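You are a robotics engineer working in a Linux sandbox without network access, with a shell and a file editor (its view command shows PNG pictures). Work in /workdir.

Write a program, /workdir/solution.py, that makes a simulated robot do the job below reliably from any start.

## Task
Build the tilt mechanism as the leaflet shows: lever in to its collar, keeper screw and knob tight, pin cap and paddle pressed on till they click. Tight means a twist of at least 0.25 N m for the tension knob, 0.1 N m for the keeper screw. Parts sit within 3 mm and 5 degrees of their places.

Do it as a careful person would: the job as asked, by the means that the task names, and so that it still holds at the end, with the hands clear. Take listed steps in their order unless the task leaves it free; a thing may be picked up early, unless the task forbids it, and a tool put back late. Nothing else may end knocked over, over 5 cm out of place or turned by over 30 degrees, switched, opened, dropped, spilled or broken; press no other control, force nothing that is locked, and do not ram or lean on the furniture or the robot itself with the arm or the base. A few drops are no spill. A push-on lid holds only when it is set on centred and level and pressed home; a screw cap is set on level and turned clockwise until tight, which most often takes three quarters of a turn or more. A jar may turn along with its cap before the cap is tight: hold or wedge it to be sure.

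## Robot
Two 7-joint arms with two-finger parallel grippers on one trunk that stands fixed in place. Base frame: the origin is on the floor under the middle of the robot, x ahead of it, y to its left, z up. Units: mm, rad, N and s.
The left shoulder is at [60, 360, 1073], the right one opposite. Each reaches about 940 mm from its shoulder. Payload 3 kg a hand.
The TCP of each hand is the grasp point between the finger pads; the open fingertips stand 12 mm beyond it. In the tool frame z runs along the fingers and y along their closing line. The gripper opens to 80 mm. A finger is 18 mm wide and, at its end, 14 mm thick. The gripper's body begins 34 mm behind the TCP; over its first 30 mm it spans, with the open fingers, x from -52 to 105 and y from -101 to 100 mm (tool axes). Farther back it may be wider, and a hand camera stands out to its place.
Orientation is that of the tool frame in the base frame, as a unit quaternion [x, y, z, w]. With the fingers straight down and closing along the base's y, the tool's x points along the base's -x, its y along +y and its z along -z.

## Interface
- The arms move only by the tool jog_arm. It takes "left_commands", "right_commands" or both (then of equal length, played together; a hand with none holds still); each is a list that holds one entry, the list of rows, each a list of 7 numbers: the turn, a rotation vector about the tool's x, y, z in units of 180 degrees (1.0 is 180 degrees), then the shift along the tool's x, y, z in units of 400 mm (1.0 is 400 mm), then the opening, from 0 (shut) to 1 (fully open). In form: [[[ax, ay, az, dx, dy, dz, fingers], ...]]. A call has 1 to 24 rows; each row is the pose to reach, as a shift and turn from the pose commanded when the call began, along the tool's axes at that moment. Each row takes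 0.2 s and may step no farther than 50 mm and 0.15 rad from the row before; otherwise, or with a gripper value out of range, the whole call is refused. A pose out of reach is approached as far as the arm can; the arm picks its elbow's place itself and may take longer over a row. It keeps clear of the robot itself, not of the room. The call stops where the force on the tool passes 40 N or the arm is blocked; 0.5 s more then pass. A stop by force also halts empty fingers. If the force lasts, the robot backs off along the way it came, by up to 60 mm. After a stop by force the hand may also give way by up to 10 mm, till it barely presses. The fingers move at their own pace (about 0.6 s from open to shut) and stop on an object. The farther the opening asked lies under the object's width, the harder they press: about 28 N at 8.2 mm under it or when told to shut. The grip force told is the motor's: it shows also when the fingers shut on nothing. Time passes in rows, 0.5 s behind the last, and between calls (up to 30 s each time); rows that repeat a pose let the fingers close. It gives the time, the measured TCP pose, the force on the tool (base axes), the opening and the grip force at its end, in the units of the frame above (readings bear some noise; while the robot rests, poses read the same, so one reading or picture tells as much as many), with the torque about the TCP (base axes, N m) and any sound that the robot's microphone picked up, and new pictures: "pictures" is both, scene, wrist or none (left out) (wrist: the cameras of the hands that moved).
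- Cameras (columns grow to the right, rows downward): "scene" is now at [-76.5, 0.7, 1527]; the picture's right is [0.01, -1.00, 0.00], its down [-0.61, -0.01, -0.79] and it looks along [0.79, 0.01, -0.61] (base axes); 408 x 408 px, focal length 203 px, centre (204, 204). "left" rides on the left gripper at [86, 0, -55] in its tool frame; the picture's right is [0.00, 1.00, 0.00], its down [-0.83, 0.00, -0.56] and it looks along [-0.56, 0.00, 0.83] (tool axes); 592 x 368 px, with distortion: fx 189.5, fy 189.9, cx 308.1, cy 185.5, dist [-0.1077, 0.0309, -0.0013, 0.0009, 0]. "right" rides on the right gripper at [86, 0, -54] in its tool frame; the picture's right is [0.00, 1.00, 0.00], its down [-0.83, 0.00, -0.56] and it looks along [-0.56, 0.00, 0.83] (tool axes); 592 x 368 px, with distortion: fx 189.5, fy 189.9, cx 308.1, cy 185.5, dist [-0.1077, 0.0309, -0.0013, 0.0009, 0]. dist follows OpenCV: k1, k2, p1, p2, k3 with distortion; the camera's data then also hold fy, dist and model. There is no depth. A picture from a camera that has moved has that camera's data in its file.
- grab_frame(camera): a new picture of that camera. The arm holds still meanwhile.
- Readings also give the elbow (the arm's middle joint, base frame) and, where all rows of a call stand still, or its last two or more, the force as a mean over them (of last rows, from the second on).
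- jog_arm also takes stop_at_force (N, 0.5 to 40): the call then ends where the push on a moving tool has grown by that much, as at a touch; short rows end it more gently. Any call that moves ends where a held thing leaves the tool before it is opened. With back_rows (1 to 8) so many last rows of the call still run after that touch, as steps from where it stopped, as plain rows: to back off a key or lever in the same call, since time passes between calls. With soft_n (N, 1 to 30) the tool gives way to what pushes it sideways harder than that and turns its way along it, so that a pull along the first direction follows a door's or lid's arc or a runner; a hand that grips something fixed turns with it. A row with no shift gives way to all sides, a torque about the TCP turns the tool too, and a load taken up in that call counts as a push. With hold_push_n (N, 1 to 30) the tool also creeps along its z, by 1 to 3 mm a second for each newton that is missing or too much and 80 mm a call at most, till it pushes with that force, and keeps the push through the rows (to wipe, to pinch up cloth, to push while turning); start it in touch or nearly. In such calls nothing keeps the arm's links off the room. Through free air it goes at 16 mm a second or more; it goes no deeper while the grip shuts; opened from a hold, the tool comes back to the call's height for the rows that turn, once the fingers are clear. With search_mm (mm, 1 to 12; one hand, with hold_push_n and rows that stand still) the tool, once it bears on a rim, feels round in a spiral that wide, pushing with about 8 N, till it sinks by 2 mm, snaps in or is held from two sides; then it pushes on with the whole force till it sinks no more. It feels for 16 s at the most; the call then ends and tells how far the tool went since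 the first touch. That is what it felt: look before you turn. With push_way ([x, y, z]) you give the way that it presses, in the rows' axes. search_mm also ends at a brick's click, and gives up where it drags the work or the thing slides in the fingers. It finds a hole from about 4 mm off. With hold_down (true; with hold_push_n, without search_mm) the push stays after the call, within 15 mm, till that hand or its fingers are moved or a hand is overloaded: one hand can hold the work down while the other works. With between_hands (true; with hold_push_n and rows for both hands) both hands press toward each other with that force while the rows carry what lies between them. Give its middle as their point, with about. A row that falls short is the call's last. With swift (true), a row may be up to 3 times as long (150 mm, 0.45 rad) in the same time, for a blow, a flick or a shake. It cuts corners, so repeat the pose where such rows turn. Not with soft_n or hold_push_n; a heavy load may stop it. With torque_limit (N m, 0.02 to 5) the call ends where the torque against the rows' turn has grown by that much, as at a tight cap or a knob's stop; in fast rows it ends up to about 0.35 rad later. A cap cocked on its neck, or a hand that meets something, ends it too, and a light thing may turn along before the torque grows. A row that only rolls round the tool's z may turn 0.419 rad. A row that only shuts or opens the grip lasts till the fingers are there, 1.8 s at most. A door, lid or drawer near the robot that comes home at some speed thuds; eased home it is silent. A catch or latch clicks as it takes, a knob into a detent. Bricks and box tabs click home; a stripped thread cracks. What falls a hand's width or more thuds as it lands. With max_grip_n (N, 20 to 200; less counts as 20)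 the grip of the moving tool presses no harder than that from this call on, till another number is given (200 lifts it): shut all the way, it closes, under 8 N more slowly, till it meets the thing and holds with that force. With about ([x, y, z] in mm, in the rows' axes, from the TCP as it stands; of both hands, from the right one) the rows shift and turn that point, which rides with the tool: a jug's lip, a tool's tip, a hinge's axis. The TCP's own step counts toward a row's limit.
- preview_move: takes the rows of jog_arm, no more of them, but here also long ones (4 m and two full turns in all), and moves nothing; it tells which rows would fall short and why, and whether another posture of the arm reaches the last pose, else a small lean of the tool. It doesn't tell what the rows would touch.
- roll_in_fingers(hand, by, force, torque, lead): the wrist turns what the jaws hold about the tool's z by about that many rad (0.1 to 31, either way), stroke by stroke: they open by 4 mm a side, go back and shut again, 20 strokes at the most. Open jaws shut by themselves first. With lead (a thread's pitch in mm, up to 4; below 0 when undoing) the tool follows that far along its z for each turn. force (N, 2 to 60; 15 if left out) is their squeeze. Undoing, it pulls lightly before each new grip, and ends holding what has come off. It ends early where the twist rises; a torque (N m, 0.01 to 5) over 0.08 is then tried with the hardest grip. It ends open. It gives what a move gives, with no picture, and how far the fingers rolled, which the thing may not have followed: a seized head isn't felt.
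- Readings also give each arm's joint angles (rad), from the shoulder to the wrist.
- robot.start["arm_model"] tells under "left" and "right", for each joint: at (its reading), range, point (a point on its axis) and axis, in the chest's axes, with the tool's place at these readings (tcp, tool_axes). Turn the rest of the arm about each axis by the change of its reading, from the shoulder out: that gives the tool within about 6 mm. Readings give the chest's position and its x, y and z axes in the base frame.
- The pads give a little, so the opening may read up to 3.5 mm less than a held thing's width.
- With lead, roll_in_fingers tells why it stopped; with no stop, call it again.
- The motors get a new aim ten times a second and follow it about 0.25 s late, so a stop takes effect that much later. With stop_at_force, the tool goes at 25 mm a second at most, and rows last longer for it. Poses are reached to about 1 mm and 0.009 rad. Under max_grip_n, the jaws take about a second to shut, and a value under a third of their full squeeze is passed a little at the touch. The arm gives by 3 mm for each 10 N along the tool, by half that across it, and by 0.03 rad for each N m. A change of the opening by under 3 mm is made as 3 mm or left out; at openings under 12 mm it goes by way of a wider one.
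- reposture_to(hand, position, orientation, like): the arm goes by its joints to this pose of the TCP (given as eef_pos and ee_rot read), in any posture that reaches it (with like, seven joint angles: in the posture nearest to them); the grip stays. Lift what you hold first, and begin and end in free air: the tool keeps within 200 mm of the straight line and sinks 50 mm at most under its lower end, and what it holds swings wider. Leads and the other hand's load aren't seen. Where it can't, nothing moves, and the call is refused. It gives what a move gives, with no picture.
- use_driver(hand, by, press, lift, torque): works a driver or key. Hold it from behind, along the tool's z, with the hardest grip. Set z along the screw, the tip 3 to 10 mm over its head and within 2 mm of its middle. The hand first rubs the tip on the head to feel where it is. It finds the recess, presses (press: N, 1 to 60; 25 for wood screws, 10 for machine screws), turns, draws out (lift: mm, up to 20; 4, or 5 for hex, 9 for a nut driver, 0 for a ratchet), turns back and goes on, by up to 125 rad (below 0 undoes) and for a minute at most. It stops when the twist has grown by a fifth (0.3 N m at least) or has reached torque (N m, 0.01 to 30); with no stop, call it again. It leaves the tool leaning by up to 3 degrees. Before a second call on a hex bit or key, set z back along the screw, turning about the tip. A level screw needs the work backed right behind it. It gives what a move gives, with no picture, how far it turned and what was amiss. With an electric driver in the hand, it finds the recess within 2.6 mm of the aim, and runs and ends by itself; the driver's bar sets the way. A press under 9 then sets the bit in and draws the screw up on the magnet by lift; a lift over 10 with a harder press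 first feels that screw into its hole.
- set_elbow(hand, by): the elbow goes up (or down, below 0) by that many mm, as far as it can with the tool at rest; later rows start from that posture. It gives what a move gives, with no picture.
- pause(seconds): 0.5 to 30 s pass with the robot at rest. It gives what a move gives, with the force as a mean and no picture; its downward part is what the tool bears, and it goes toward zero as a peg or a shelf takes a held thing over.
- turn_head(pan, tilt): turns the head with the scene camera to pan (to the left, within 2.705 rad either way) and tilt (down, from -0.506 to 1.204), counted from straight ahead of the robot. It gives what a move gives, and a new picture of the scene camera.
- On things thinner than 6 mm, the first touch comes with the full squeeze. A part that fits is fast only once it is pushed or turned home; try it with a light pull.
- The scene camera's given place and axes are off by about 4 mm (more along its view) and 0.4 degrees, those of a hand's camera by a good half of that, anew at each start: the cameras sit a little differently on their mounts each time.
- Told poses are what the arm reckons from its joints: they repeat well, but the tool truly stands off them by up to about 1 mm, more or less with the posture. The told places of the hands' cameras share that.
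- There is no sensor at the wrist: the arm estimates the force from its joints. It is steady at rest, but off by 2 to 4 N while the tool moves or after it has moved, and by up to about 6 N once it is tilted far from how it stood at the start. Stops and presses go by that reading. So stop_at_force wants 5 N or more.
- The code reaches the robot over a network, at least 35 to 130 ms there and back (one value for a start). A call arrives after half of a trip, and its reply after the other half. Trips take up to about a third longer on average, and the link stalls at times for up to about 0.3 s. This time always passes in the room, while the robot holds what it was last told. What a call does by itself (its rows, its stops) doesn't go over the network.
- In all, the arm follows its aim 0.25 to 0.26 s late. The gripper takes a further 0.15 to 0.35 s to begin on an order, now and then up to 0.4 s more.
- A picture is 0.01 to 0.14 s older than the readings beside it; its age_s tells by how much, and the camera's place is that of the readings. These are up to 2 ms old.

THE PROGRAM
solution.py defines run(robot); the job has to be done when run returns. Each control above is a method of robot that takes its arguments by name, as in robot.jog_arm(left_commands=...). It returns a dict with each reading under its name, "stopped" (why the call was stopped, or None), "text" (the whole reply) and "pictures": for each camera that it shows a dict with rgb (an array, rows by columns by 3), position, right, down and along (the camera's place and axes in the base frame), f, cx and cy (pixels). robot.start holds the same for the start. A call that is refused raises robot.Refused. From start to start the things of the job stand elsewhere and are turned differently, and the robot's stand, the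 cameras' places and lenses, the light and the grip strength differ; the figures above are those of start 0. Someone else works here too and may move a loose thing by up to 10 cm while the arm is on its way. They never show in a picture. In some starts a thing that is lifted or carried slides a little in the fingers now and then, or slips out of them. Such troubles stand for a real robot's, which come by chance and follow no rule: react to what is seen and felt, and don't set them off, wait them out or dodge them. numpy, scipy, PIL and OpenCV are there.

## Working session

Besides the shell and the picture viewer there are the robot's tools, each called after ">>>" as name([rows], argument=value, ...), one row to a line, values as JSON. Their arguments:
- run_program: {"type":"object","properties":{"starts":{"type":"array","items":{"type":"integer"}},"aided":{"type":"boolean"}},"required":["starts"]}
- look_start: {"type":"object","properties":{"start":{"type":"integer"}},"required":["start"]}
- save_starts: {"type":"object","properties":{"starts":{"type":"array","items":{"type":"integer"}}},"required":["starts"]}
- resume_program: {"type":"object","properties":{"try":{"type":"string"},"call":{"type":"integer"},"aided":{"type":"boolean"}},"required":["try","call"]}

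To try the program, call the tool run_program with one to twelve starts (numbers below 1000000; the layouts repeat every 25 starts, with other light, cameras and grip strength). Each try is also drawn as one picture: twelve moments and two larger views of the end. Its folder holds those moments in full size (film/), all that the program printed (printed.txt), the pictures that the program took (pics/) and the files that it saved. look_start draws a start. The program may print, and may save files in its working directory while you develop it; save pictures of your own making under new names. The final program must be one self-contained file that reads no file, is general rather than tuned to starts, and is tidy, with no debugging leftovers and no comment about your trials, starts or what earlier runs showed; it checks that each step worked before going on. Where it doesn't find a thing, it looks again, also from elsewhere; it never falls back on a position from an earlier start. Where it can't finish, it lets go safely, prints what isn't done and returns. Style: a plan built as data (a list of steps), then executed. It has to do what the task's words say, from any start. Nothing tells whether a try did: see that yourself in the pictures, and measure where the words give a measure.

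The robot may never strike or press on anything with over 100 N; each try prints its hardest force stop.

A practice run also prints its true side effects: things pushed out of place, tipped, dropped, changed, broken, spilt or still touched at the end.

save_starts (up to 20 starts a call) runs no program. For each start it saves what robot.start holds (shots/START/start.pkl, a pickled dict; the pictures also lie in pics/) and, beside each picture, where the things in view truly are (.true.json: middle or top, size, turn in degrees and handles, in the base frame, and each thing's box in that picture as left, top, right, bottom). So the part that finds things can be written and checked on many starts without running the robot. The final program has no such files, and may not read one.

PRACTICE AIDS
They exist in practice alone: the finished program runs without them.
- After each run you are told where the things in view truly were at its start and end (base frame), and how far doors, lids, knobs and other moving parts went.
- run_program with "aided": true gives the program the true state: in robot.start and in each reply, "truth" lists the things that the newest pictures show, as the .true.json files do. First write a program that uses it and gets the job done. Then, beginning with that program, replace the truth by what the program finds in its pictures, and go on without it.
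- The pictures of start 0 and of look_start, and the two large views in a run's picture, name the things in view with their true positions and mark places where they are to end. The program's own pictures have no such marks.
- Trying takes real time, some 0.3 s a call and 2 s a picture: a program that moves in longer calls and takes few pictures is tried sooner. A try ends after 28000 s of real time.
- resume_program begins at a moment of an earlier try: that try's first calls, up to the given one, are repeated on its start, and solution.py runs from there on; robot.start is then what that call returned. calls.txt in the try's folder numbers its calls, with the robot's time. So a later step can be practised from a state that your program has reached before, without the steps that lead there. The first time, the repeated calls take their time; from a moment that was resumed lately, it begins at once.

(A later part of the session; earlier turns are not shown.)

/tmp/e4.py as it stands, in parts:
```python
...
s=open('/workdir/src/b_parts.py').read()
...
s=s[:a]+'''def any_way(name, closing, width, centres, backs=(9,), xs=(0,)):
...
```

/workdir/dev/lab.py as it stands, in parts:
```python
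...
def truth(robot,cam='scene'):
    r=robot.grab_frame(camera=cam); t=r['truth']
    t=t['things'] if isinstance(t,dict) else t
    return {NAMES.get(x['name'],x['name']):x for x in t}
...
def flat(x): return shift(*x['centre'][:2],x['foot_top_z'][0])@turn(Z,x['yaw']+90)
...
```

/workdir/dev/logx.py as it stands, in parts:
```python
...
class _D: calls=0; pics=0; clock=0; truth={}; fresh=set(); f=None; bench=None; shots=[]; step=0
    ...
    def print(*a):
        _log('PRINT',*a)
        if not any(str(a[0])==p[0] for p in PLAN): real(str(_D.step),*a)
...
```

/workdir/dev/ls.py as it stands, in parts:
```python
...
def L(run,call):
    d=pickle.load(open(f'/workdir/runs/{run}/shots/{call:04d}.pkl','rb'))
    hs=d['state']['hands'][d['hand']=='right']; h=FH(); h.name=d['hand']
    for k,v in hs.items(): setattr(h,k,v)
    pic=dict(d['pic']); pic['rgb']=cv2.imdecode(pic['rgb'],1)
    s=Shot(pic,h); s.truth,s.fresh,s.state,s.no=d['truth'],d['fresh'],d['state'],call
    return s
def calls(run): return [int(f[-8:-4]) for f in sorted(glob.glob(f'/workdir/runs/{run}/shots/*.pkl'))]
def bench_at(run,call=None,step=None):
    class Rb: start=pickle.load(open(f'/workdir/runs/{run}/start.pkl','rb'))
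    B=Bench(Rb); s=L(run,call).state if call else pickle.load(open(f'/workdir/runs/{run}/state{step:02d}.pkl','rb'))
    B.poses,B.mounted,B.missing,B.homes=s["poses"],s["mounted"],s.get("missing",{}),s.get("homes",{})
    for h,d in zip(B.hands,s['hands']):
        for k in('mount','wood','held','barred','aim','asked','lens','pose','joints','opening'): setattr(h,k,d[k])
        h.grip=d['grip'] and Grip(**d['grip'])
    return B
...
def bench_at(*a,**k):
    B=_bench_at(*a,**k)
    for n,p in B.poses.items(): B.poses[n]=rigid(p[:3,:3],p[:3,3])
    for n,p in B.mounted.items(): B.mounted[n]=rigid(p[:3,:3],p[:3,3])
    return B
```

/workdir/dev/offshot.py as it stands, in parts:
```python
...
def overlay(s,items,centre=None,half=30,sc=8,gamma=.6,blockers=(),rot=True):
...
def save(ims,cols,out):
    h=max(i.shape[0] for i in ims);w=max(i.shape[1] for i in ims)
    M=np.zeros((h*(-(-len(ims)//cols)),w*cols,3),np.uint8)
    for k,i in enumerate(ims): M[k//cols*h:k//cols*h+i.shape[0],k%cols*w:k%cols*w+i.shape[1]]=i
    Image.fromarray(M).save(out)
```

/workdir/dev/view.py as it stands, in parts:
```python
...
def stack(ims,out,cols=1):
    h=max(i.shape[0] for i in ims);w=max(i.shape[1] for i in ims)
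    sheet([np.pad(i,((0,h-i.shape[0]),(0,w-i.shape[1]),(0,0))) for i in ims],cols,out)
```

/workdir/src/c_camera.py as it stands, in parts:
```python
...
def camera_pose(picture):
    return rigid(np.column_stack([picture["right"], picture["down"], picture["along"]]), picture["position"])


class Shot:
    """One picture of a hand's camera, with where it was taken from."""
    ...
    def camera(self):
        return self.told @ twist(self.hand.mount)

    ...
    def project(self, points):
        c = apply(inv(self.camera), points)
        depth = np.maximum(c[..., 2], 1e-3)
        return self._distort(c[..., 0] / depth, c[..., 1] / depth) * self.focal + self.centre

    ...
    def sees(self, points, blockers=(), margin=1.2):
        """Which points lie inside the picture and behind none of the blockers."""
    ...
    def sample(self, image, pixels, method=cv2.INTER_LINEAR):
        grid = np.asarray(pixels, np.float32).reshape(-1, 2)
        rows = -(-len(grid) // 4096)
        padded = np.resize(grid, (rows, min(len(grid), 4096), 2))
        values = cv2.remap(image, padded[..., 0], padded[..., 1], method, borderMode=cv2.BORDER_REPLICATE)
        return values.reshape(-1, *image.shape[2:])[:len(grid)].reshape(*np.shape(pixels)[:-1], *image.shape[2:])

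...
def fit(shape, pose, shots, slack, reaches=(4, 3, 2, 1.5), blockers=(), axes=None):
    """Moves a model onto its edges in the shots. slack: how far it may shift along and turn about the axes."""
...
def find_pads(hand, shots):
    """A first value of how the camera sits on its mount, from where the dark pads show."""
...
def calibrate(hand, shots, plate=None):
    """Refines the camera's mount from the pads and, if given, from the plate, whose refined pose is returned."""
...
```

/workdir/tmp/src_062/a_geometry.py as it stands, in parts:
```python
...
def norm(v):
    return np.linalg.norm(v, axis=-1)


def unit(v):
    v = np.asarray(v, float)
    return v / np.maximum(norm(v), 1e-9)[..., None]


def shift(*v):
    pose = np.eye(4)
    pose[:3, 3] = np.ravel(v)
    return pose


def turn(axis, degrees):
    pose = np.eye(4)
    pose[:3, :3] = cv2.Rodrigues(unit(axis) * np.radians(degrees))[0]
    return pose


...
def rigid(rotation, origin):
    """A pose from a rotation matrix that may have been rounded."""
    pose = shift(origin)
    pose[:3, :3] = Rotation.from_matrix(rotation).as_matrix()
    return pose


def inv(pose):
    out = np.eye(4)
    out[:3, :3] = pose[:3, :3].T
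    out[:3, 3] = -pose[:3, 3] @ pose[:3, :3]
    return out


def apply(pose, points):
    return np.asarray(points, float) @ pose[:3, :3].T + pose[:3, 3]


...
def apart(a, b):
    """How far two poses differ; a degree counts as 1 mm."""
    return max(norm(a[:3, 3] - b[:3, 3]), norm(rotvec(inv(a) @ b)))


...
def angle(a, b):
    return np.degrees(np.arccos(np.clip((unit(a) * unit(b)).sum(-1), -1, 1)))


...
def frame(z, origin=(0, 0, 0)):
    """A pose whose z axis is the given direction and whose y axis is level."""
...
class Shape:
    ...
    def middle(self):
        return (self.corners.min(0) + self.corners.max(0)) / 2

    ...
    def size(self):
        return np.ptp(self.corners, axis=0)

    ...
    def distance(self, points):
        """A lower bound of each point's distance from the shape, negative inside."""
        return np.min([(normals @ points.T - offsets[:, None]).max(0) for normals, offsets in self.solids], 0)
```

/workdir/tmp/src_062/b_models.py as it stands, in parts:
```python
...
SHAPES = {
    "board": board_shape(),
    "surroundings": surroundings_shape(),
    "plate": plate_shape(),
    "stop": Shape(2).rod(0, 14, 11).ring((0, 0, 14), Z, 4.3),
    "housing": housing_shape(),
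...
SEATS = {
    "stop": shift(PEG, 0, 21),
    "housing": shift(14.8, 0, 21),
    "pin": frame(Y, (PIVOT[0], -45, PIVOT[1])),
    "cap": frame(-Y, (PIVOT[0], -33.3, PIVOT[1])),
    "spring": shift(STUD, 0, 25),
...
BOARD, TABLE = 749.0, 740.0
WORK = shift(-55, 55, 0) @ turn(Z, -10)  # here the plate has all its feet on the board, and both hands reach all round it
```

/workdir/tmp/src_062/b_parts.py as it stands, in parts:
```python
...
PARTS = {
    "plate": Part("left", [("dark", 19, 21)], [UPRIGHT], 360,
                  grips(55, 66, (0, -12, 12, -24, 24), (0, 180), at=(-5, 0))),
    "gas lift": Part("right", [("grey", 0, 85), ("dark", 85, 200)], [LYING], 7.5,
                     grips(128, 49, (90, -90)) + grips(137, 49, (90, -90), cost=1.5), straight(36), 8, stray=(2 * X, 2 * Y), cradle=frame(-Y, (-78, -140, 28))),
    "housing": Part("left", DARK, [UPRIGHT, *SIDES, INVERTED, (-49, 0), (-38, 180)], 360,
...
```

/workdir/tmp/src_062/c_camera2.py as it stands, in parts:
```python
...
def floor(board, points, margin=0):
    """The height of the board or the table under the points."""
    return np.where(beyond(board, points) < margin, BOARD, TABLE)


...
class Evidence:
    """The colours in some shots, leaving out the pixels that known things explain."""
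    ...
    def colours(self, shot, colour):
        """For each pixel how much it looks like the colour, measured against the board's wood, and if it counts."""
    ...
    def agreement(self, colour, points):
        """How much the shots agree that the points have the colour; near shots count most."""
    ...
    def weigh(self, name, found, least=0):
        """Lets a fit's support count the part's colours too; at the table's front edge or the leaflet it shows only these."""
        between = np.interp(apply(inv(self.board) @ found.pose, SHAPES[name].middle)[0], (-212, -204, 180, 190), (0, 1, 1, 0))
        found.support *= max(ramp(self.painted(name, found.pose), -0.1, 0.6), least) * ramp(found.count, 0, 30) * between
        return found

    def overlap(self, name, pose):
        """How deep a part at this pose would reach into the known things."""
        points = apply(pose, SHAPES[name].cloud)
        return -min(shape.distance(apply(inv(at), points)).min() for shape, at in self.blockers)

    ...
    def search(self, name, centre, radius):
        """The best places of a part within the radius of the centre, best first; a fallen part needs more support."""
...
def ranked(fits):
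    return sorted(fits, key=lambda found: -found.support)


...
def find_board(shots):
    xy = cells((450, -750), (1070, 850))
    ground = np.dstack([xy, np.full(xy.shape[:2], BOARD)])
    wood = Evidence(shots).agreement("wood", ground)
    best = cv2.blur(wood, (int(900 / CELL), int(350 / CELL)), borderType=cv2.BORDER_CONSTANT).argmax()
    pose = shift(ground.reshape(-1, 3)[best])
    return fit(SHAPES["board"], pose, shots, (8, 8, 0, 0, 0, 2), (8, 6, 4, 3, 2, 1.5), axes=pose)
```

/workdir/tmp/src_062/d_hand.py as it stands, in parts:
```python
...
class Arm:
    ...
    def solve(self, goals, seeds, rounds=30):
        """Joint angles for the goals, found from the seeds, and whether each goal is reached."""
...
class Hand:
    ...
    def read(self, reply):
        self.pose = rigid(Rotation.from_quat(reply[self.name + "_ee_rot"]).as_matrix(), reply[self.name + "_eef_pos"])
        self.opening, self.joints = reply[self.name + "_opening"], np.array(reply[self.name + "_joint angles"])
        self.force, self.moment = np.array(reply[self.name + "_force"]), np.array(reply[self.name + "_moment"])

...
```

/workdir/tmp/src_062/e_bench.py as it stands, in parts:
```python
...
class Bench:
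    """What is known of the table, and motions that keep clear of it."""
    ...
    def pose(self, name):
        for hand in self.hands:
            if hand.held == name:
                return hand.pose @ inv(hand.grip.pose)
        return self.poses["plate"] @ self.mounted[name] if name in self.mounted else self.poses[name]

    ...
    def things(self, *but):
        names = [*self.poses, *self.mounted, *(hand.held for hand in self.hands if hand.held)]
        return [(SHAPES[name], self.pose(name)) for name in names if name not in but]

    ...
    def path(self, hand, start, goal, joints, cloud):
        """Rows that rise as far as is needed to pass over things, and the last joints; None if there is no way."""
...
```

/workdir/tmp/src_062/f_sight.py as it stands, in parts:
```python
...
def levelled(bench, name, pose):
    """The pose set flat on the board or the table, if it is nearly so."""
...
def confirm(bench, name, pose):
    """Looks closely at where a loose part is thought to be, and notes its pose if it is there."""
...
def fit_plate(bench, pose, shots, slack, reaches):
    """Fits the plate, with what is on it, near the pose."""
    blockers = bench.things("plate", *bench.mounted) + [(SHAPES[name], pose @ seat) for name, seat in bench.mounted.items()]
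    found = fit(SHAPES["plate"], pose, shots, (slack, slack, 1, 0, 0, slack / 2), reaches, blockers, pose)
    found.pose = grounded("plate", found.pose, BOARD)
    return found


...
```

View /tmp/o.png

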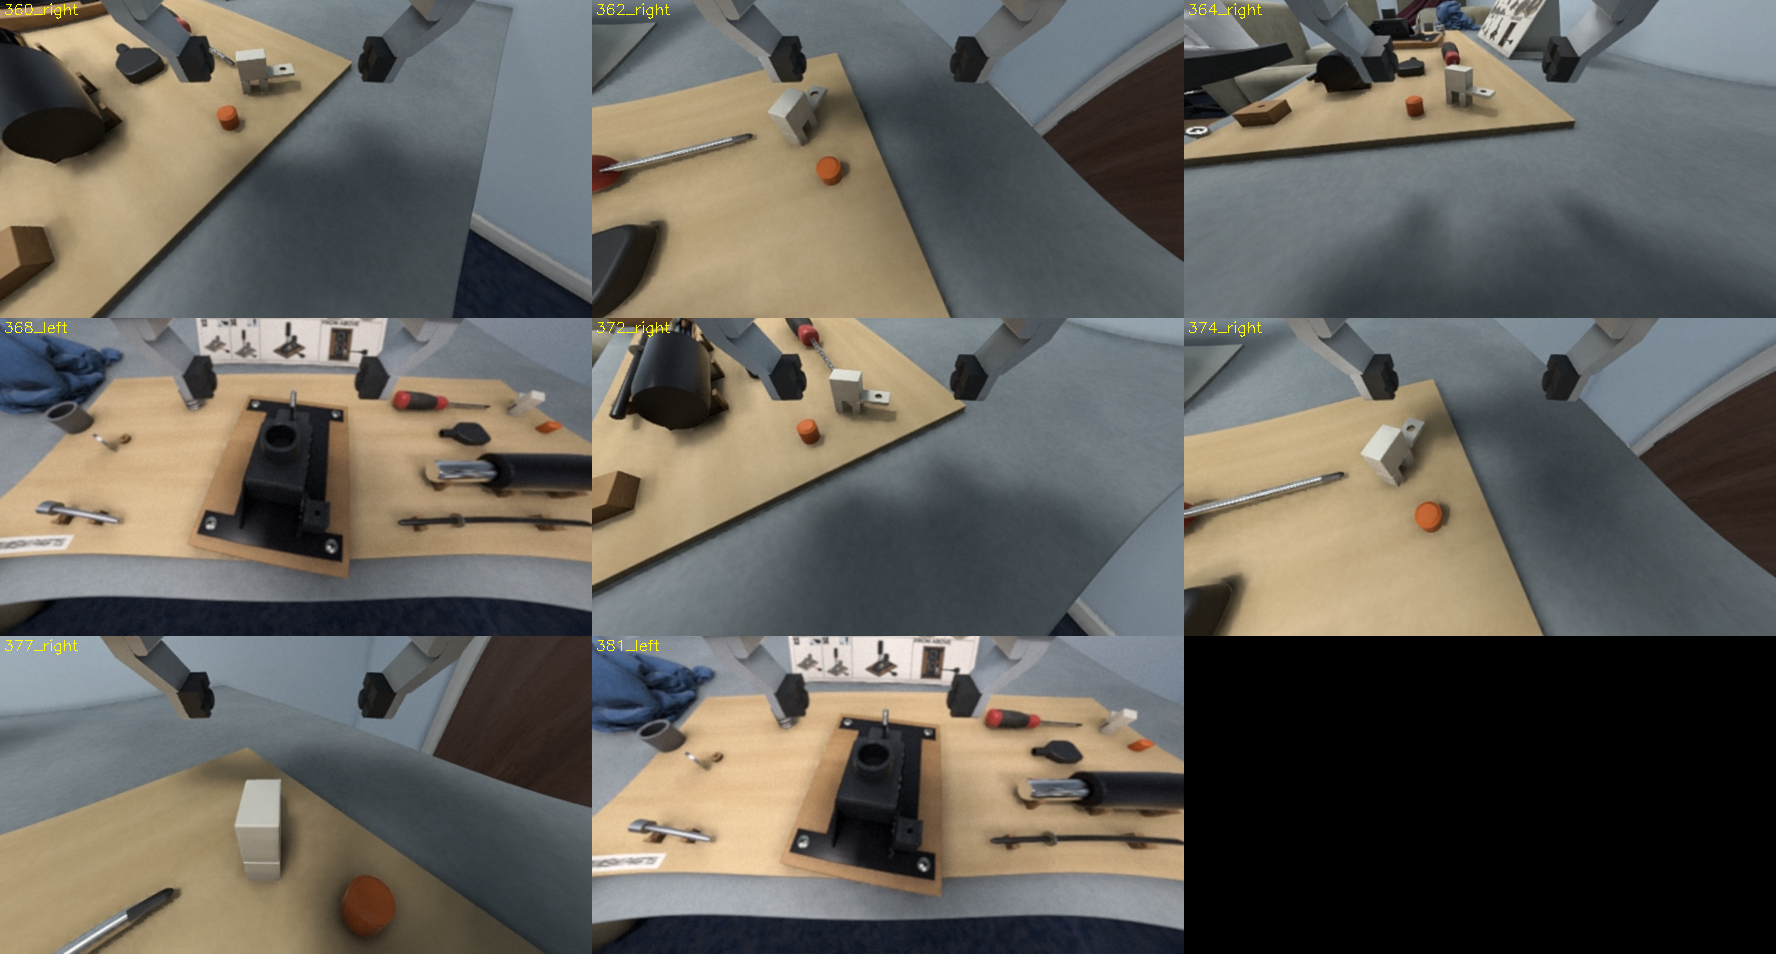

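```bash
cd /workdir; export OMP_NUM_THREADS=1
cat > dev/mkconf.py <<'E'
"""collect the confirm() calls made after a part fell: tmp/conf.pkl"""
exec(open('/workdir/dev/ls.py').read())
out=[]
for f in sorted(glob.glob('runs/0[3-9]*/log.txt')):
    R=f.split('/')[1]; looks=[]; fallen=set(); name=None
    if not os.path.isdir(f'runs/{R}/shots') or int(R[:3])<33 or not os.path.exists(f'runs/{R}/start.pkl'): continue
    for l in open(f,errors='ignore'):
        m=re.search(r'PICK (gas lift|\w+) ',l)
        if m: name=m[1]
        if 'DROPPED' in l or 'held thing' in l or 'TROUBLE' in l: fallen.add(name)
        if ' LOOK ' in l: looks=looks+[int(l.split()[0])] if 'confirm' in l else []
        m=re.search(r'CONFIRM (gas lift|\w+) (\w+)',l)
        if m:
            n,cs,looks=m[1],looks,[]
            if len(cs)<2 or n=='plate': continue
            try: S=[L(R,c) for c in cs]
            except Exception: continue
            fresh=[s for s in S if n in s.fresh]
            if not fresh:
                fresh=[s for s in (L(R,c) for c in [c for c in calls(R) if c>cs[-1]][:12]) if n in s.fresh][:1]
            A=sum(np.eye(3)-np.outer(s.camera[:3,2],s.camera[:3,2]) for s in S[:2]); b=sum((np.eye(3)-np.outer(s.camera[:3,2],s.camera[:3,2]))@s.camera[:3,3] for s in S[:2])
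            centre=np.linalg.solve(A,b); t=fresh[-1].truth[n] if fresh else None
            near=t is not None and np.abs(np.array(t['centre'])-centre)[:2].max()<20+.6*SHAPES[n].size.max()
            e=re.search(r'err(\[[^]]*\])',l)
            if n in fallen or m[2]=='False' or t.get('tilt',0) not in(0,90) and n not in('screw','screwdriver'):
                out.append(dict(run=R,calls=cs,name=n,centre=centre,truth=t if near else None,ok=m[2]=='True',err=e and norm(np.array(eval(e[1])))))
pickle.dump(out,open('tmp/conf.pkl','wb'))
import collections
print(len(out),sorted(collections.Counter((c['name'],c['truth'] is not None,c['ok']) for c in out).items()))
E
time python3 dev/mkconf.py
```

```text
486 [(('cap', False, False), 14), (('cap', False, True), 1), (('cap', True, False), 11), (('cap', True, True), 25), (('gas lift', False, False), 2), (('gas lift', True, True), 15), (('housing', True, False), 6), (('housing', True, True), 19), (('keeper', False, False), 14), (('keeper', False, True), 3), (('keeper', True, False), 5), (('keeper', True, True), 23), (('knob', False, False), 5), (('knob', True, False), 3), (('knob', True, True), 30), (('lever', True, True), 16), (('paddle', True, True), 5), (('pin', False, False), 3), (('pin', False, True), 6), (('pin', True, False), 2), (('pin', True, True), 14), (('screw', False, False), 20), (('screw', False, True), 1), (('screw', True, True), 25), (('screwdriver', False, False), 5), (('screwdriver', True, True), 51), (('sleeve', False, False), 7), (('sleeve', False, True), 11), (('sleeve', True, False), 12), (('sleeve', True, True), 52), (('spring', False, False), 4), (('spring', False, True), 2), (('spring', True, False), 2), (('spring', True, True), 16), (('stop', False, False), 9), (('stop', False, True), 2), (('stop', True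, True), 24), (('washer', False, False), 2), (('washer', False, True), 2), (('washer', True, False), 2), (('washer', True, True), 15)]
real	0m35.214s
user	0m25.087s
sys	0m2.588s
```

```bash
cd /workdir; export OMP_NUM_THREADS=1; cat > dev/plain2pkl.py <<'E'
"""make shots/*.pkl for pictures of a plain run: python3 dev/plain2pkl.py RUN from to 'mounted,parts' """
exec(open('/workdir/dev/ls.py').read())
R,a,b,on=sys.argv[1],int(sys.argv[2]),int(sys.argv[3]),[n for n in sys.argv[4].split(',') if n]
st=int(R.split('start')[1])%25
start=pickle.load(open(f'shots/{st}/start.pkl','rb'))
class Rb: pass
Rb.start=start; B=Bench(Rb)
fs=sorted([(int(f.split('/')[-1].split('_')[0]),f) for f in glob.glob(f'runs/{R}/pics/*t.png')])[2:]
def load(f):
    pic=json.load(open(f[:-4]+'.json')); pic['rgb']=np.array(Image.open(f).convert('RGB')); h=B.left if 'left' in f else B.right
    h.pose=h.aim=camera_pose(pic)@inv(h.lens); h.opening=80; return pic,h
shots=[]
for h in B.hands:
    own=[Shot(*load(f)) for _,f in fs if h.name in f][:5]; find_pads(h,own[:3]); calibrate(h,own); shots+=own; print(h.name,h.mount)
board=find_board(shots); B.poses={'board':board.pose,'surroundings':board.pose}
ground=apply(board.pose,list(itertools.product(range(-160,161,10),range(-430,431,10),[0])))
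for h in B.hands: h.wood=np.median(np.vstack([s.sample(s.smooth,s.project(ground[s.sees(ground)])) for s in shots if s.hand is h]),0)
for least,name in itertools.product((.33,.15),PARTS):
    if name not in B.poses:
        f=Evidence(shots,B.board,B.things()).search(name,B.board[:3,3],999)[0]
        if f.support>least: B.poses[name]=levelled(B,name,f.pose)
B.poses['plate']=B.board@WORK
for n in on: B.poses.pop(n,None); B.mounted[n]=SEATS[n]
for n in sys.argv[5].split(','): B.poses.pop(n,None)
os.makedirs(f'runs/{R}/shots',exist_ok=True); pickle.dump(start,open(f'runs/{R}/start.pkl','wb'))
sel=[(c,f) for c,f in fs if a<=c<=b]
B.poses['plate']=fit_plate(B,B.poses['plate'],[Shot(*load(f)) for _,f in sel[:4]],4,(6,4,3,2,1.5)).pose
for c,f in sel:
    pic,h=load(f)
    state=dict(poses=dict(B.poses),mounted=dict(B.mounted),hands=[dict(mount=x.mount,wood=x.wood,held=None,grip=None,barred=[],aim=x.aim,asked=80,lens=x.lens,pose=x.pose,joints=x.joints,opening=80) for x in B.hands])
    pickle.dump(dict(pic={**pic,'rgb':cv2.imencode('.png',pic['rgb'])[1]},hand=h.name,truth={},fresh=set(),state=state),open(f'runs/{R}/shots/{c:04d}.pkl','wb'))
print({n:B.middle(n).round().tolist() for n in B.poses}); print([(c,*np.array(json.load(open(f[:-4]+'.json'))['position']).astype(int).tolist()) for c,f in sel])
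E
(python3 dev/plain2pkl.py 061_start102 288 340 stop,housing,pin,cap spring; python3 dev/plain2pkl.py 061_start105 794 830 stop,housing,pin,cap,spring,sleeve,washer,knob,lever,keeper,screw paddle ) > /tmp/a.txt 2>&1 &
(python3 dev/plain2pkl.py 061_start100 496 530 stop,housing,pin,cap,spring,sleeve,washer,knob,lever,keeper screw;  python3 dev/plain2pkl.py 061_start20 195 260 stop,housing pin,washer) > /tmp/b.txt 2>&1; wait; cat /tmp/a.txt /tmp/b.txt | sed 's/\.0//g; s/, /,/g'
```

```text
left [-1.5  4.1  1.9 -0.1 -0.   0.1]
right [ 1.1 -0.9 -7.  -0.   0.   0. ]
{'board': [684,118,763],'surroundings': [996,283,894],'plate': [713,154,790],'gas lift': [694,-141,776],'screwdriver': [848,-148,759],'paddle': [775,-148,757],'lever': [632,-92,763],'washer': [759,425,758],'keeper': [740,10,769],'sleeve': [702,544,768],'knob': [788,497,770],'screw': [614,-335,753]}
[(288,579,153,985),(292,722,240,888),(294,789,321,888),(297,789,188,886),(300,803,354,889),(309,579,153,986),(312,723,267,885),(314,789,347,886),(317,793,191,886),(321,829,346,899),(330,579,154,986),(333,726,271,886),(335,793,350,887),(337,794,192,886),(340,798,186,889)]
left [ 0.8 -0.8 -4.2  0.   0.  -0.1]
right [ 1.  -0.8 -1.6 -0.   0.  -0. ]
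{'board': [682,11,763],'surroundings': [998,168,895],'plate': [712,42,790],'gas lift': [686,-248,776],'screwdriver': [840,-260,759]}
[(794,534,25,984),(797,677,-303,889),(799,790,-324,889),(801,817,-369,895),(803,690,-342,919),(805,721,-279,919),(807,814,-391,919),(809,699,-375,919),(811,558,-350,919),(813,726,-191,894),(815,702,-50,895),(817,539,-136,919),(819,665,-208,919),(821,726,-421,919),(823,775,-557,919),(825,698,-555,920),(828,661,-348,919)]
left [-1.3  1.8 -2.4 -0.1 -0.2 -0.2]
right [-0.8  2.2 -2.3 -0.1 -0.1 -0.1]
{'board': [677,19,763],'surroundings': [992,179,895],'plate': [710,53,790],'gas lift': [683,-241,777],'screwdriver': [839,-252,759],'paddle': [764,-249,757]}
[(496,600,-53,929),(499,615,-154,854),(502,584,-117,855),(506,611,-98,878),(508,508,-117,919),(510,550,-240,894),(513,644,-149,857),(516,659,-128,876),(520,620,-113,842),(524,585,-188,919),(526,536,-51,919),(529,645,-155,858)]
left [ 1.1  1.2 -2.8 -0.1  0.1 -0.1]
right [ 1.7  2.4  2.2 -0.   0.1 -0. ]
{'board': [675,119,763],'surroundings': [989,280,895],'plate': [705,156,790],'gas lift': [682,-140,776],'screwdriver': [835,-150,759],'paddle': [763,-148,757],'lever': [621,-91,763],'cap': [778,-309,757],'keeper': [835,-303,769],'sleeve': [791,535,768],'spring': [837,322,769],'knob': [569,528,762],'screw': [586,-316,757]}
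[(196,746,586,919),(199,582,106,919),(201,534,-29,919),(203,696,59,895),(207,800,174,865),(210,534,-207,919),(212,583,-72,919),(214,723,-207,920),(217,774,-72,920),(219,621,-239,919),(221,564,-350,939),(223,697,-398,894),(225,811,-238,919),(229,632,-354,886),(231,710,-446,886),(233,631,-252,864),(237,571,154,985),(241,630,-353,886),(243,707,-446,886),(246,633,-251,863),(250,571,154,986),(254,610,-352,918),(256,704,-243,919),(258,619,-239,919),(260,564,-350,939)]
```

```bash
cd /workdir; export OMP_NUM_THREADS=1; python3 dev/plain2pkl.py 061_start20 150 194 stop,housing pin,washer | tail -1
```

```text
[(150, 531, 420, 900), (153, 641, 329, 900), (155, 606, 310, 919), (157, 513, 421, 919), (159, 533, 408, 919), (161, 583, 273, 919), (164, 552, 478, 920), (166, 580, 599, 939), (168, 853, 510, 894), (170, 742, 442, 919), (172, 619, 300, 919), (175, 506, 238, 894), (177, 722, 588, 919), (182, 746, 406, 865), (185, 848, 300, 919), (187, 810, 80, 919), (189, 582, 633, 919), (191, 533, 768, 919), (194, 686, 730, 895)]
```

```bash
cd /workdir; export OMP_NUM_THREADS=1; cat > /tmp/tum.py <<'E'
def attitudes(name,step=20):
    """Turns of a part that cover all the ways in which it can lie."""
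    spins=np.arange(0,PARTS[name].spin,30) if PARTS[name].spin>=180 else [0]
    n=int(41253/step**2)
    z=np.linspace(-1,1,n+2)[1:-1]; t=np.arange(n)*2.39996
    return [frame(d)@turn(Z,s) for d in np.c_[np.sqrt(1-z*z)*np.cos(t),np.sqrt(1-z*z)*np.sin(t),z] for s in spins]
def tumbled(self,name,centre,radius,count=14,show=False):
    shape=SHAPES[name]; cell=2.5; size=shape.size.max()
    pad=size*.6+8
    low=np.r_[centre[:2]-radius-pad,TABLE-pad]; 
    grid=low+cell*np.moveaxis(np.indices(np.ceil(np.r_[2*(radius+pad),2*(radius+pad),100+2*pad]/cell).astype(int)),0,-1)
    k0,k1=int(pad/cell),int((pad+100)/cell)
    solid=np.zeros(grid.shape[:3],np.float32)
    solid[:,:,k0:k1]=np.max([self.agreement(c,grid[:,:,k0:k1]) for c,_,_ in PARTS[name].paints],0)**2*(grid[:,:,k0:k1,2]>floor(self.board,grid[:,:,k0:k1])-1)
    rng=np.random.default_rng(0)
    box=rng.uniform(shape.corners.min(0)-7,shape.corners.max(0)+7,(6000,3)); d=shape.distance(box)
    inside,halo=box[d<-.3][:60],box[(d>2.5)&(d<7)][:60]
    anchor=inside.mean(0)
    inner=(np.abs(grid-centre)[...,:2].max(-1)<radius)
    from scipy import ndimage
    soft=ndimage.uniform_filter(solid,int(max(shape.size.min()/cell*.6,1)))*inner
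    idx=np.argsort(-soft.ravel())[:3000]; idx=idx[soft.ravel()[idx]>.25]
    if not len(idx): return []
    strides=np.array(solid.strides)//4; flat=solid.ravel(); res=[]
    for T in attitudes(name,min(25,1100/size)):
        o=lambda p: np.round(apply(T,p-anchor)/cell).astype(int)@strides
        sc=flat[idx[:,None]+o(inside)].mean(1)-.6*flat[idx[:,None]+o(halo)].mean(1)
        res.append((sc.max(),shift(grid.reshape(-1,3)[idx[sc.argmax()]])@T@shift(-anchor)))
    res.sort(key=lambda r:-r[0]); poses=[]
    for sc,p in res:
        if all(apart(p,q)>25 if PARTS[name].spin>=180 else angle(p[:3,2],q[:3,2])>25 or norm((p-q)[:3,3])>25 for _,q in poses): poses.append((sc,p))
        if len(poses)==count: break
    fits=[]
    for sc,p in poses:
        f=fit(shape,p,self.shots,(4,4,4,10,10,10),(6,4,3,2,1.5),self.blockers)
        f=fit(shape,f.pose,self.shots,(3,3,3,6,6,6),(3,2,1.5),self.blockers)
        raw=f.support; f=self.weigh(name,f); c=apply(f.pose,shape.corners); under=(c[:,2]-floor(self.board,c,-2)).min(); ov=self.overlap(name,f.pose)
        if show: print('  hull %.2f raw %.2f sup %.2f'%(sc,raw,f.support),apply(f.pose,shape.middle),np.round(f.pose[:3,2]*100).astype(int),'under %.1f overlap %.1f'%(under,ov))
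        if under>-2.5 and ov<3.5 and min(under,-ov)<3: fits.append(f)
    return ranked(fits)
E
cat > /tmp/q.py <<'E'
exec(open('dev/ls.py').read()); exec(open('/tmp/tum.py').read())
ims=[]
for R,cs,n,c in (('061_start105',(797,799,801),'paddle',(740,-280,760)),('061_start102',(292,294,297),'spring',(800,260,760)),('061_start20',(150,153,155),'pin',(627,420,760)),('061_start20',(150,168,170),'washer',(750,430,760))):
    B=bench_at(R,cs[0]); S=[L(R,k) for k in cs]; E=Evidence(S,B.board,B.things())
    t=time.time(); print(n); fs=tumbled(E,n,np.array(c,float),50,8,True); print('cpu %.1f'%(time.time()-t))
    if fs: ims+=[overlay(s,[(SHAPES[n],fs[0].pose)],apply(fs[0].pose,SHAPES[n].middle),half=60,sc=3) for s in S]
save(ims,6,'/tmp/o.png')
E
python3 /tmp/q.py
```

```text
paddle
  hull 0.77 raw 0.08 sup 0.08 [ 726.5 -288.3  757.4] [66 75 -8] under -4.9 overlap 9.3
  hull 0.74 raw 0.11 sup 0.11 [ 731.4 -279.6  787.2] [ 86  18 -47] under 3.3 overlap 0.8
  hull 0.74 raw 0.05 sup 0.05 [ 737.  -279.7  773.9] [-77  16 -61] under -11.4 overlap 11.4
  hull 0.74 raw 0.14 sup 0.14 [ 729.4 -275.1  783.1] [-12 -39  91] under -4.0 overlap 3.5
  hull 0.74 raw 0.13 sup 0.13 [ 749.  -277.2  775.2] [-74  39 -55] under -10.4 overlap 3.7
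  hull 0.74 raw 0.09 sup 0.09 [ 733.6 -277.4  771.3] [ 58 -30  76] under -11.7 overlap 1.4
  hull 0.73 raw 0.13 sup 0.13 [ 736.4 -279.3  784.3] [ 21  17 -96] under -6.0 overlap -3.1
  hull 0.73 raw 0.11 sup 0.11 [ 726.  -288.5  761.4] [66 72 20] under -5.7 overlap 5.6
cpu 1.6
spring
  hull 0.76 raw 0.30 sup 0.30 [804.8 268.3 768.5] [ 20   6 -98] under -3.2 overlap -21.0
  hull 0.73 raw 0.23 sup 0.23 [803.4 274.7 768.5] [  0 -25  97] under -3.7 overlap -24.6
  hull 0.72 raw 0.27 sup 0.27 [807.6 270.1 767.2] [-32  16  93] under -6.2 overlap -23.0
  hull 0.71 raw 0.18 sup 0.18 [808.9 275.2 768. ] [-54  46  71] under -6.9 overlap -24.1
  hull 0.71 raw 0.28 sup 0.28 [805.7 270.2 762.3] [14 99 -3] under -4.3 overlap -21.4
  hull 0.70 raw 0.21 sup 0.21 [809.1 270.6 764.3] [-81 -58  -7] under -3.0 overlap -16.7
  hull 0.69 raw 0.23 sup 0.23 [806.5 270.8 768.1] [ 5 81 58] under -6.1 overlap -16.6
  hull 0.69 raw 0.27 sup 0.27 [806.  271.1 763.4] [-25 -94 -21] under -6.4 overlap -19.4
cpu 0.6
pin
  hull 0.62 raw 0.37 sup 0.35 [627.8 407.5 765. ] [13 98 18] under 4.8 overlap 5.2
  hull 0.54 raw 0.18 sup 0.14 [608.1 424.2 794.3] [ 55 -19 -81] under 3.5 overlap -6.7
  hull 0.53 raw 0.19 sup 0.15 [615.7 421.2 782. ] [ 51  82 -26] under 13.5 overlap -1.7
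  hull 0.51 raw 0.34 sup 0.25 [628.4 410.5 756.7] [12 92 38] under -11.9 overlap 4.8
  hull 0.48 raw 0.24 sup 0.22 [630.3 419.8 804.8] [  6  67 -74] under 16.5 overlap -1.5
  hull 0.47 raw 0.20 sup 0.18 [630.5 416.7 766. ] [ -9 -92 -39] under -8.0 overlap 5.5
  hull 0.45 raw 0.13 sup 0.09 [604.3 404.7 797.6] [ 66  46 -60] under 14.8 overlap -3.7
  hull 0.45 raw 0.19 sup 0.12 [617.8 413.7 786.3] [-37  57  73] under 2.2 overlap 5.1
cpu 1.0
washer
  hull 0.29 raw 0.19 sup 0.16 [736.5 444.1 772. ] [ 82 -52  22] under 5.8 overlap -9.1
  hull 0.28 raw 0.16 sup 0.13 [741.5 449.1 777.8] [-85  46  27] under 11.7 overlap -12.4
  hull 0.26 raw 0.13 sup 0.11 [738.9 445.2 781.6] [ 90 -39 -19] under 15.3 overlap -12.2
  hull 0.24 raw 0.11 sup 0.08 [738.7 445.3 782.1] [ 76 -36 -54] under 17.5 overlap -16.4
  hull 0.22 raw 0.13 sup 0.08 [737.7 440.6 783.2] [-63  56  53] under 18.4 overlap -16.6
  hull 0.21 raw 0.12 sup 0.08 [733.9 443.8 775.6] [-27  94 -21] under 9.3 overlap -8.7
  hull 0.21 raw 0.24 sup 0.20 [737.9 446.8 769.2] [-91  40  -4] under 3.0 overlap -10.8
  hull 0.20 raw 0.17 sup 0.12 [736.2 446.2 760.5] [ 59 -65  48] under -4.6 overlap -7.4
cpu 0.6
```

View /tmp/o.png

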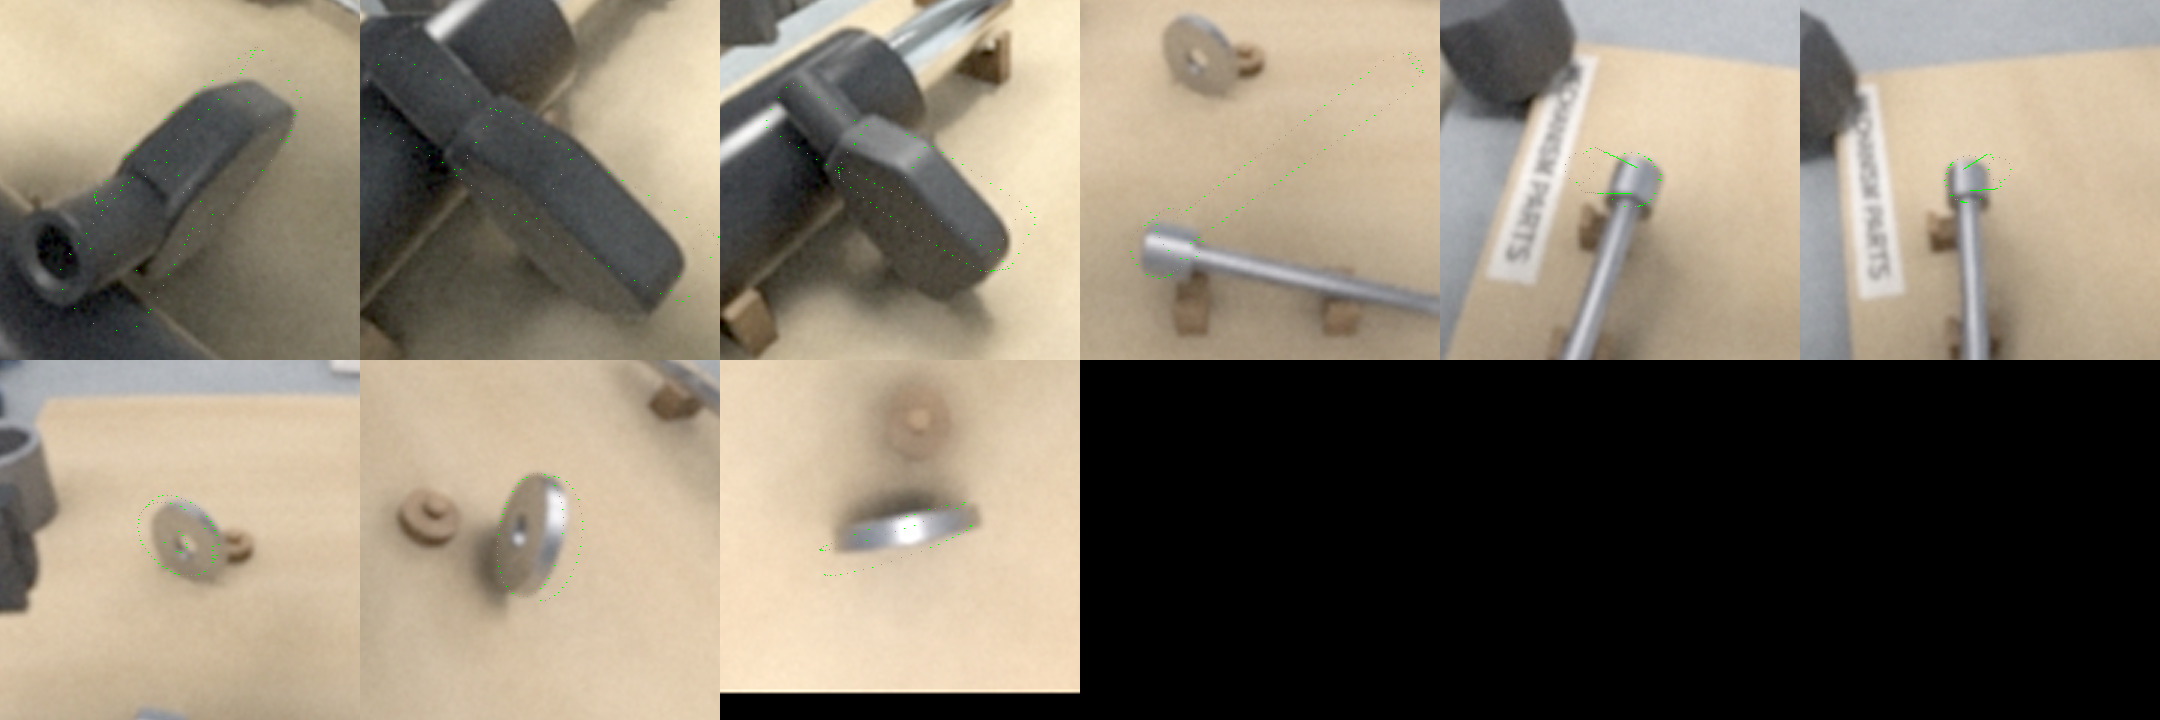

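```bash
cd /workdir; export OMP_NUM_THREADS=1; cat > /tmp/tum.py <<'E'
def skin(shape):
    if not hasattr(shape,'_skin'):
        points=np.random.default_rng(0).uniform(shape.corners.min(0)-1,shape.corners.max(0)+1,(40000,3))
        away=shape.distance(points); points=points[(away>0)&(away<.8)]
        keep=[0]; d=norm(points-points[0])
        while len(keep)<NS: keep.append(d.argmax()); d=np.minimum(d,norm(points-points[keep[-1]]))
        points=points[keep]
        normals=unit(np.stack([shape.distance(points+a)-shape.distance(points-a) for a in .3*np.eye(3)],1))
        shape._skin=points-.6*normals-shape.middle,normals
    return shape._skin
NS=120; BIAS=.4
def cover(self,name,turns,places):
    """How much of the part's colour its outline covers in the shots, less how much else."""
    points,normals=skin(SHAPES[name]); R=np.float32(turns.as_matrix()).transpose(0,2,1)
    points,normals=np.float32(points)@R+np.float32(places)[:,None],np.float32(normals)@R
    total=0
    for i,shot in enumerate(self.shots):
        key=(name,i)
        if key not in self.layers:
            L_=np.array([self.colours(shot,c) for c,_,_ in PARTS[name].paints]); 
            self.layers[key]=cv2.GaussianBlur(np.float32((L_[...,0].max(0)-BIAS)*L_[...,1].min(0)),(0,0),1)
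        sight=points-np.float32(shot.camera[:3,3]); d=norm(sight)
        area=np.abs((normals*sight).sum(-1))/d**3
        total=total+(area*shot.sample(self.layers[key],shot.project(points))).mean(1)*norm(self.centre-shot.camera[:3,3])**2
    under=np.maximum(floor(self.board,points,-2)-points[...,2],0).max(1)
    return total/len(self.shots)/(.5*(1-BIAS))-.03*under
def tumbled(self,name,centre,radius,count=6,show=False):
    shape=SHAPES[name]; rng=np.random.default_rng(0); self.centre=centre
    spots=centre*(1,1,0)+rng.uniform((-radius,-radius,TABLE),(radius,radius,BOARD+65),(60000,3))
    solid=np.max([self.agreement(c,spots) for c,_,_ in PARTS[name].paints],0)
    spots=spots[np.argsort(-solid)[:600]]
    N=3000
    turns=Rotation.random(N,random_state=0); places=spots[rng.integers(0,600,N)]+turns.apply(skin(shape)[0][rng.integers(0,NS,N)])*.6
    score=cover(self,name,turns,places)
    for n,spread in zip((300,150,100,60,40,30,30,20,20,20),np.geomspace(1,.12,10)):
        best=np.argsort(-score)[:n]; turns,places,score=turns[best],places[best],score[best]
        k=900//n; src=np.repeat(np.arange(n),k)
        T=Rotation.from_rotvec(rng.normal(0,spread*min(.5,20/shape.size.max()),(n*k,3)))*turns[src]*Rotation.from_rotvec(rng.normal(0,spread*.4,(n*k,1))*Z); P=places[src]+rng.normal(0,spread*4,(n*k,3))
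        s=cover(self,name,T,P).reshape(n,k); j=np.arange(n)*k+s.argmax(1); better=s.max(1)>score
        q=np.where(better[:,None],T[j].as_quat(),turns.as_quat()); turns=Rotation.from_quat(q); places=np.where(better[:,None],P[j],places); score=np.maximum(score,s.max(1))
    fits=[]; poses=[]
    for i in np.argsort(-score):
        p=rigid(turns[i].as_matrix(),places[i])@shift(-shape.middle)
        if any(norm(apply(p,shape.middle)-apply(q,shape.middle))<8 and (angle(p[:3,2],q[:3,2])<15 and (PARTS[name].spin<180 or abs(p[:3,0]@q[:3,0])>.95)) for q in poses): continue
        poses.append(p)
        f=fit(shape,p,self.shots,(3,3,3,8,8,8),(4,3,2,1.5,1.5),self.blockers)
        f=self.weigh(name,f); c=apply(f.pose,shape.corners); under=(c[:,2]-floor(self.board,c,-2)).min(); ov=self.overlap(name,f.pose)
        f.cover=cover(self,name,Rotation.from_matrix(f.pose[None,:3,:3]),apply(f.pose,shape.middle)[None])[0]; f.start=p; f.under=under; f.ov=ov; f.cover0=score[i]
        if show: print('  cover %.2f'%score[i],places[i],np.round(p[:3,2]*100).astype(int),'-> %.2f sup %.2f'%(f.cover,f.support),apply(f.pose,shape.middle),np.round(f.pose[:3,2]*100).astype(int),'under %.1f overlap %.1f'%(under,ov))
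        fits.append(f)
        if len(poses)==count: break
    return ranked(fits)
E
python3 /tmp/q.py
```

```text
paddle
  cover 0.84 [ 735.2 -302.5  770.4] [31 95  7] -> 0.82 sup 0.07 [ 735.7 -301.9  770.2] [31 94 14] under 8.4 overlap -1.7
  cover 0.84 [ 733.2 -297.7  774.3] [ 45  86 -23] -> 0.83 sup 0.08 [ 733.4 -298.9  775.3] [ 44  88 -18] under 8.3 overlap 2.2
  cover 0.84 [ 731.1 -299.9  769.3] [61 78 12] -> 0.84 sup 0.09 [ 731.  -300.   770.7] [58 81 13] under 8.0 overlap 6.4
  cover 0.84 [ 730.1 -290.   793.4] [ 71  -5 -71] -> 0.81 sup 0.14 [ 730.8 -289.   792.9] [ 71  -6 -70] under 6.1 overlap -5.9
  cover 0.82 [ 726.9 -297.1  770.1] [80 52 30] -> 0.81 sup 0.10 [ 726.5 -296.7  767.6] [80 53 27] under 1.3 overlap 11.2
  cover 0.80 [ 725.6 -291.5  780.7] [ 97   8 -21] -> 0.78 sup 0.09 [ 726.5 -291.3  779.3] [ 96  11 -24] under 6.1 overlap 19.3
  cover 0.79 [ 729.2 -295.6  764.8] [80 56 22] -> 0.78 sup 0.05 [ 730.1 -295.2  765.3] [81 55 20] under 1.4 overlap 9.2
cpu 1.0
spring
  cover 0.78 [804.1 270.3 767.7] [10 99 -2] -> 0.71 sup 0.30 [804.8 270.6 765.3] [12 99 -4] under -1.5 overlap -21.2
  cover 0.77 [805.1 270.8 767.2] [-17 -98   5] -> 0.76 sup 0.34 [804.2 271.3 767.1] [-18 -98   6] under 0.2 overlap -21.8
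cpu 0.8
pin
  cover 0.52 [627.2 406.4 766.6] [14 97 18] -> 0.49 sup 0.36 [627.7 407.4 765.1] [13 98 18] under 4.9 overlap 5.1
  cover 0.44 [627.3 409.5 768.5] [-13 -96 -24] -> 0.37 sup 0.21 [629.5 409.7 768.5] [-10 -96 -24] under 0.8 overlap 3.0
cpu 0.7
washer
  cover 0.02 [738.9 442.5 769. ] [ 64 -75  18] -> -0.01 sup 0.15 [739.  442.4 766.4] [ 65 -71  27] under 0.5 overlap -6.2
  cover 0.02 [737.  442.2 768.5] [-65  74 -16] -> 0.00 sup 0.16 [735.5 440.3 769.4] [-71  69 -15] under 3.1 overlap -9.2
  cover 0.02 [736.3 444.5 767.6] [-24  96 -18] -> -0.03 sup 0.12 [735.  443.4 767.6] [-19  94 -28] under 1.5 overlap -6.4
cpu 0.8
```

View /tmp/o.png

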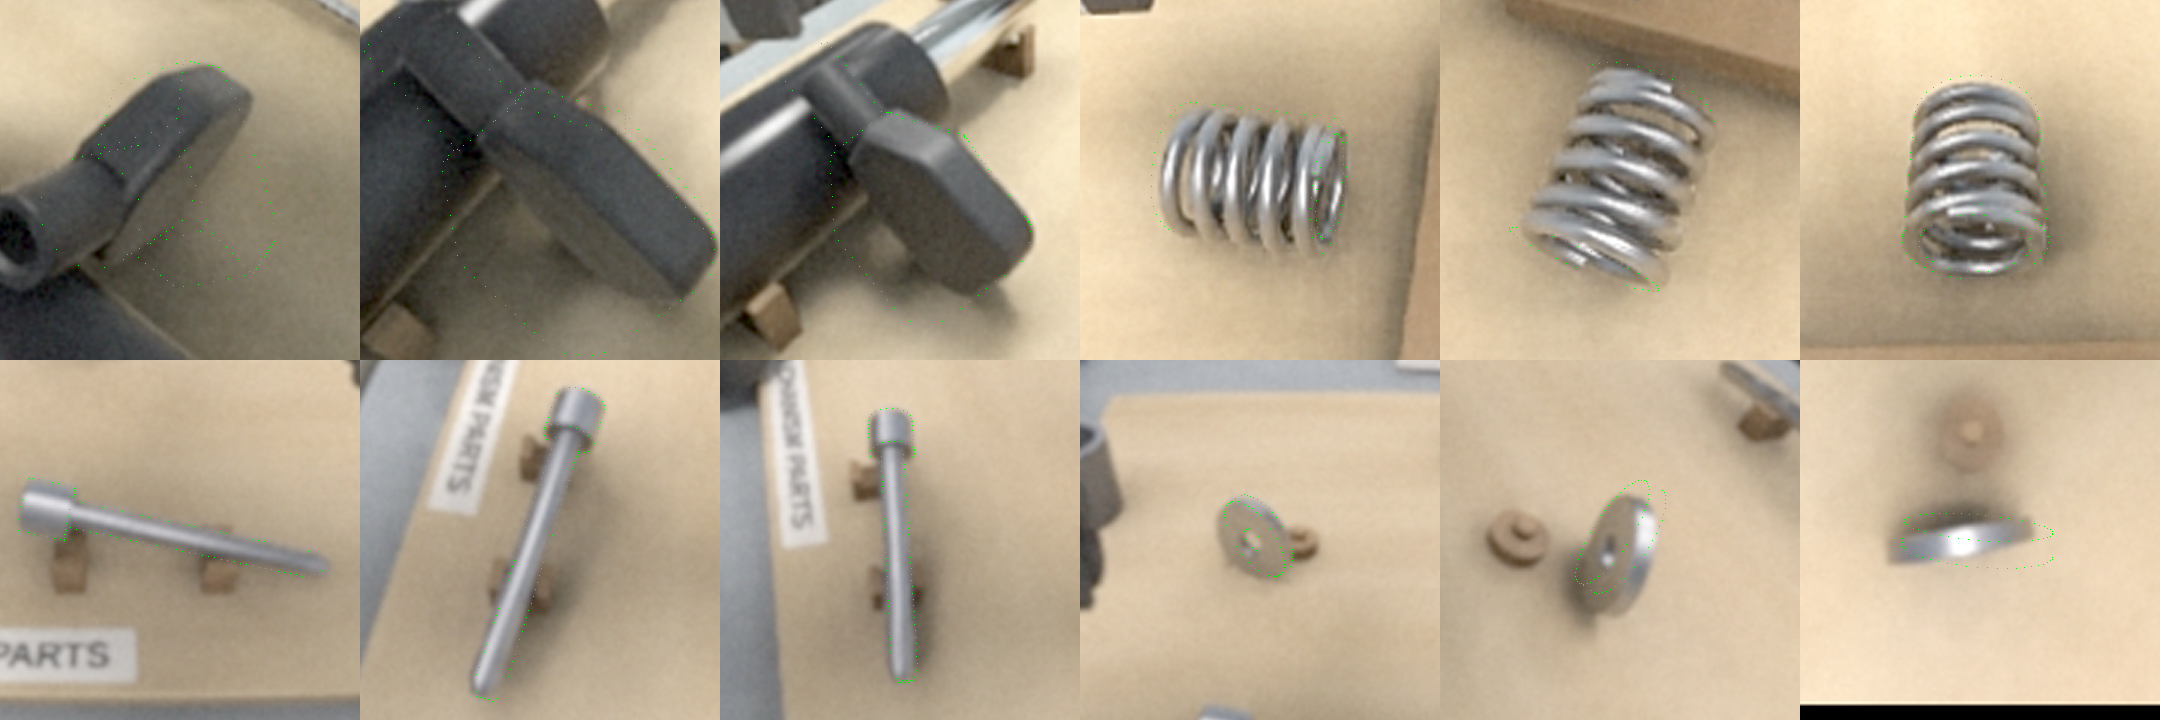

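```bash
cd /workdir; export OMP_NUM_THREADS=1; cat > /tmp/q2.py <<'E'
exec(open('dev/ls.py').read())
ims=[]
for R,k,n,c in (('061_start105',797,'paddle',(730,-280,780)),('061_start105',799,'paddle',(730,-280,780)),('061_start20',168,'washer',(738,444,766)),('061_start100',502,'screw',(660,-125,753))):
    B=bench_at(R,k); s=L(R,k); E=Evidence([s],B.board,B.things())
    r,g,b=np.moveaxis(np.log((s.smooth+10)/(s.hand.wood+10)),2,0); Lr=E.colours(s,PARTS[n].paints[0][0])
    u,v=s.project(np.array([c],float))[0].astype(int); sl=np.s_[max(v-70,0):v+70,max(u-70,0):u+70]
    G=lambda a:np.uint8(np.clip(a,0,1)*255)[...,None].repeat(3,2)
    for im in (np.uint8(s.rgb),G(Lr[...,0]),G(Lr[...,1]),G((b-r)/.6),G(1+g/2)): ims.append(cv2.resize(im[sl][::-1,::-1],None,fx=2,fy=2,interpolation=cv2.INTER_NEAREST))
save(ims,5,'/tmp/o.png')
E
python3 /tmp/q2.py
```

```text
(no output)
```

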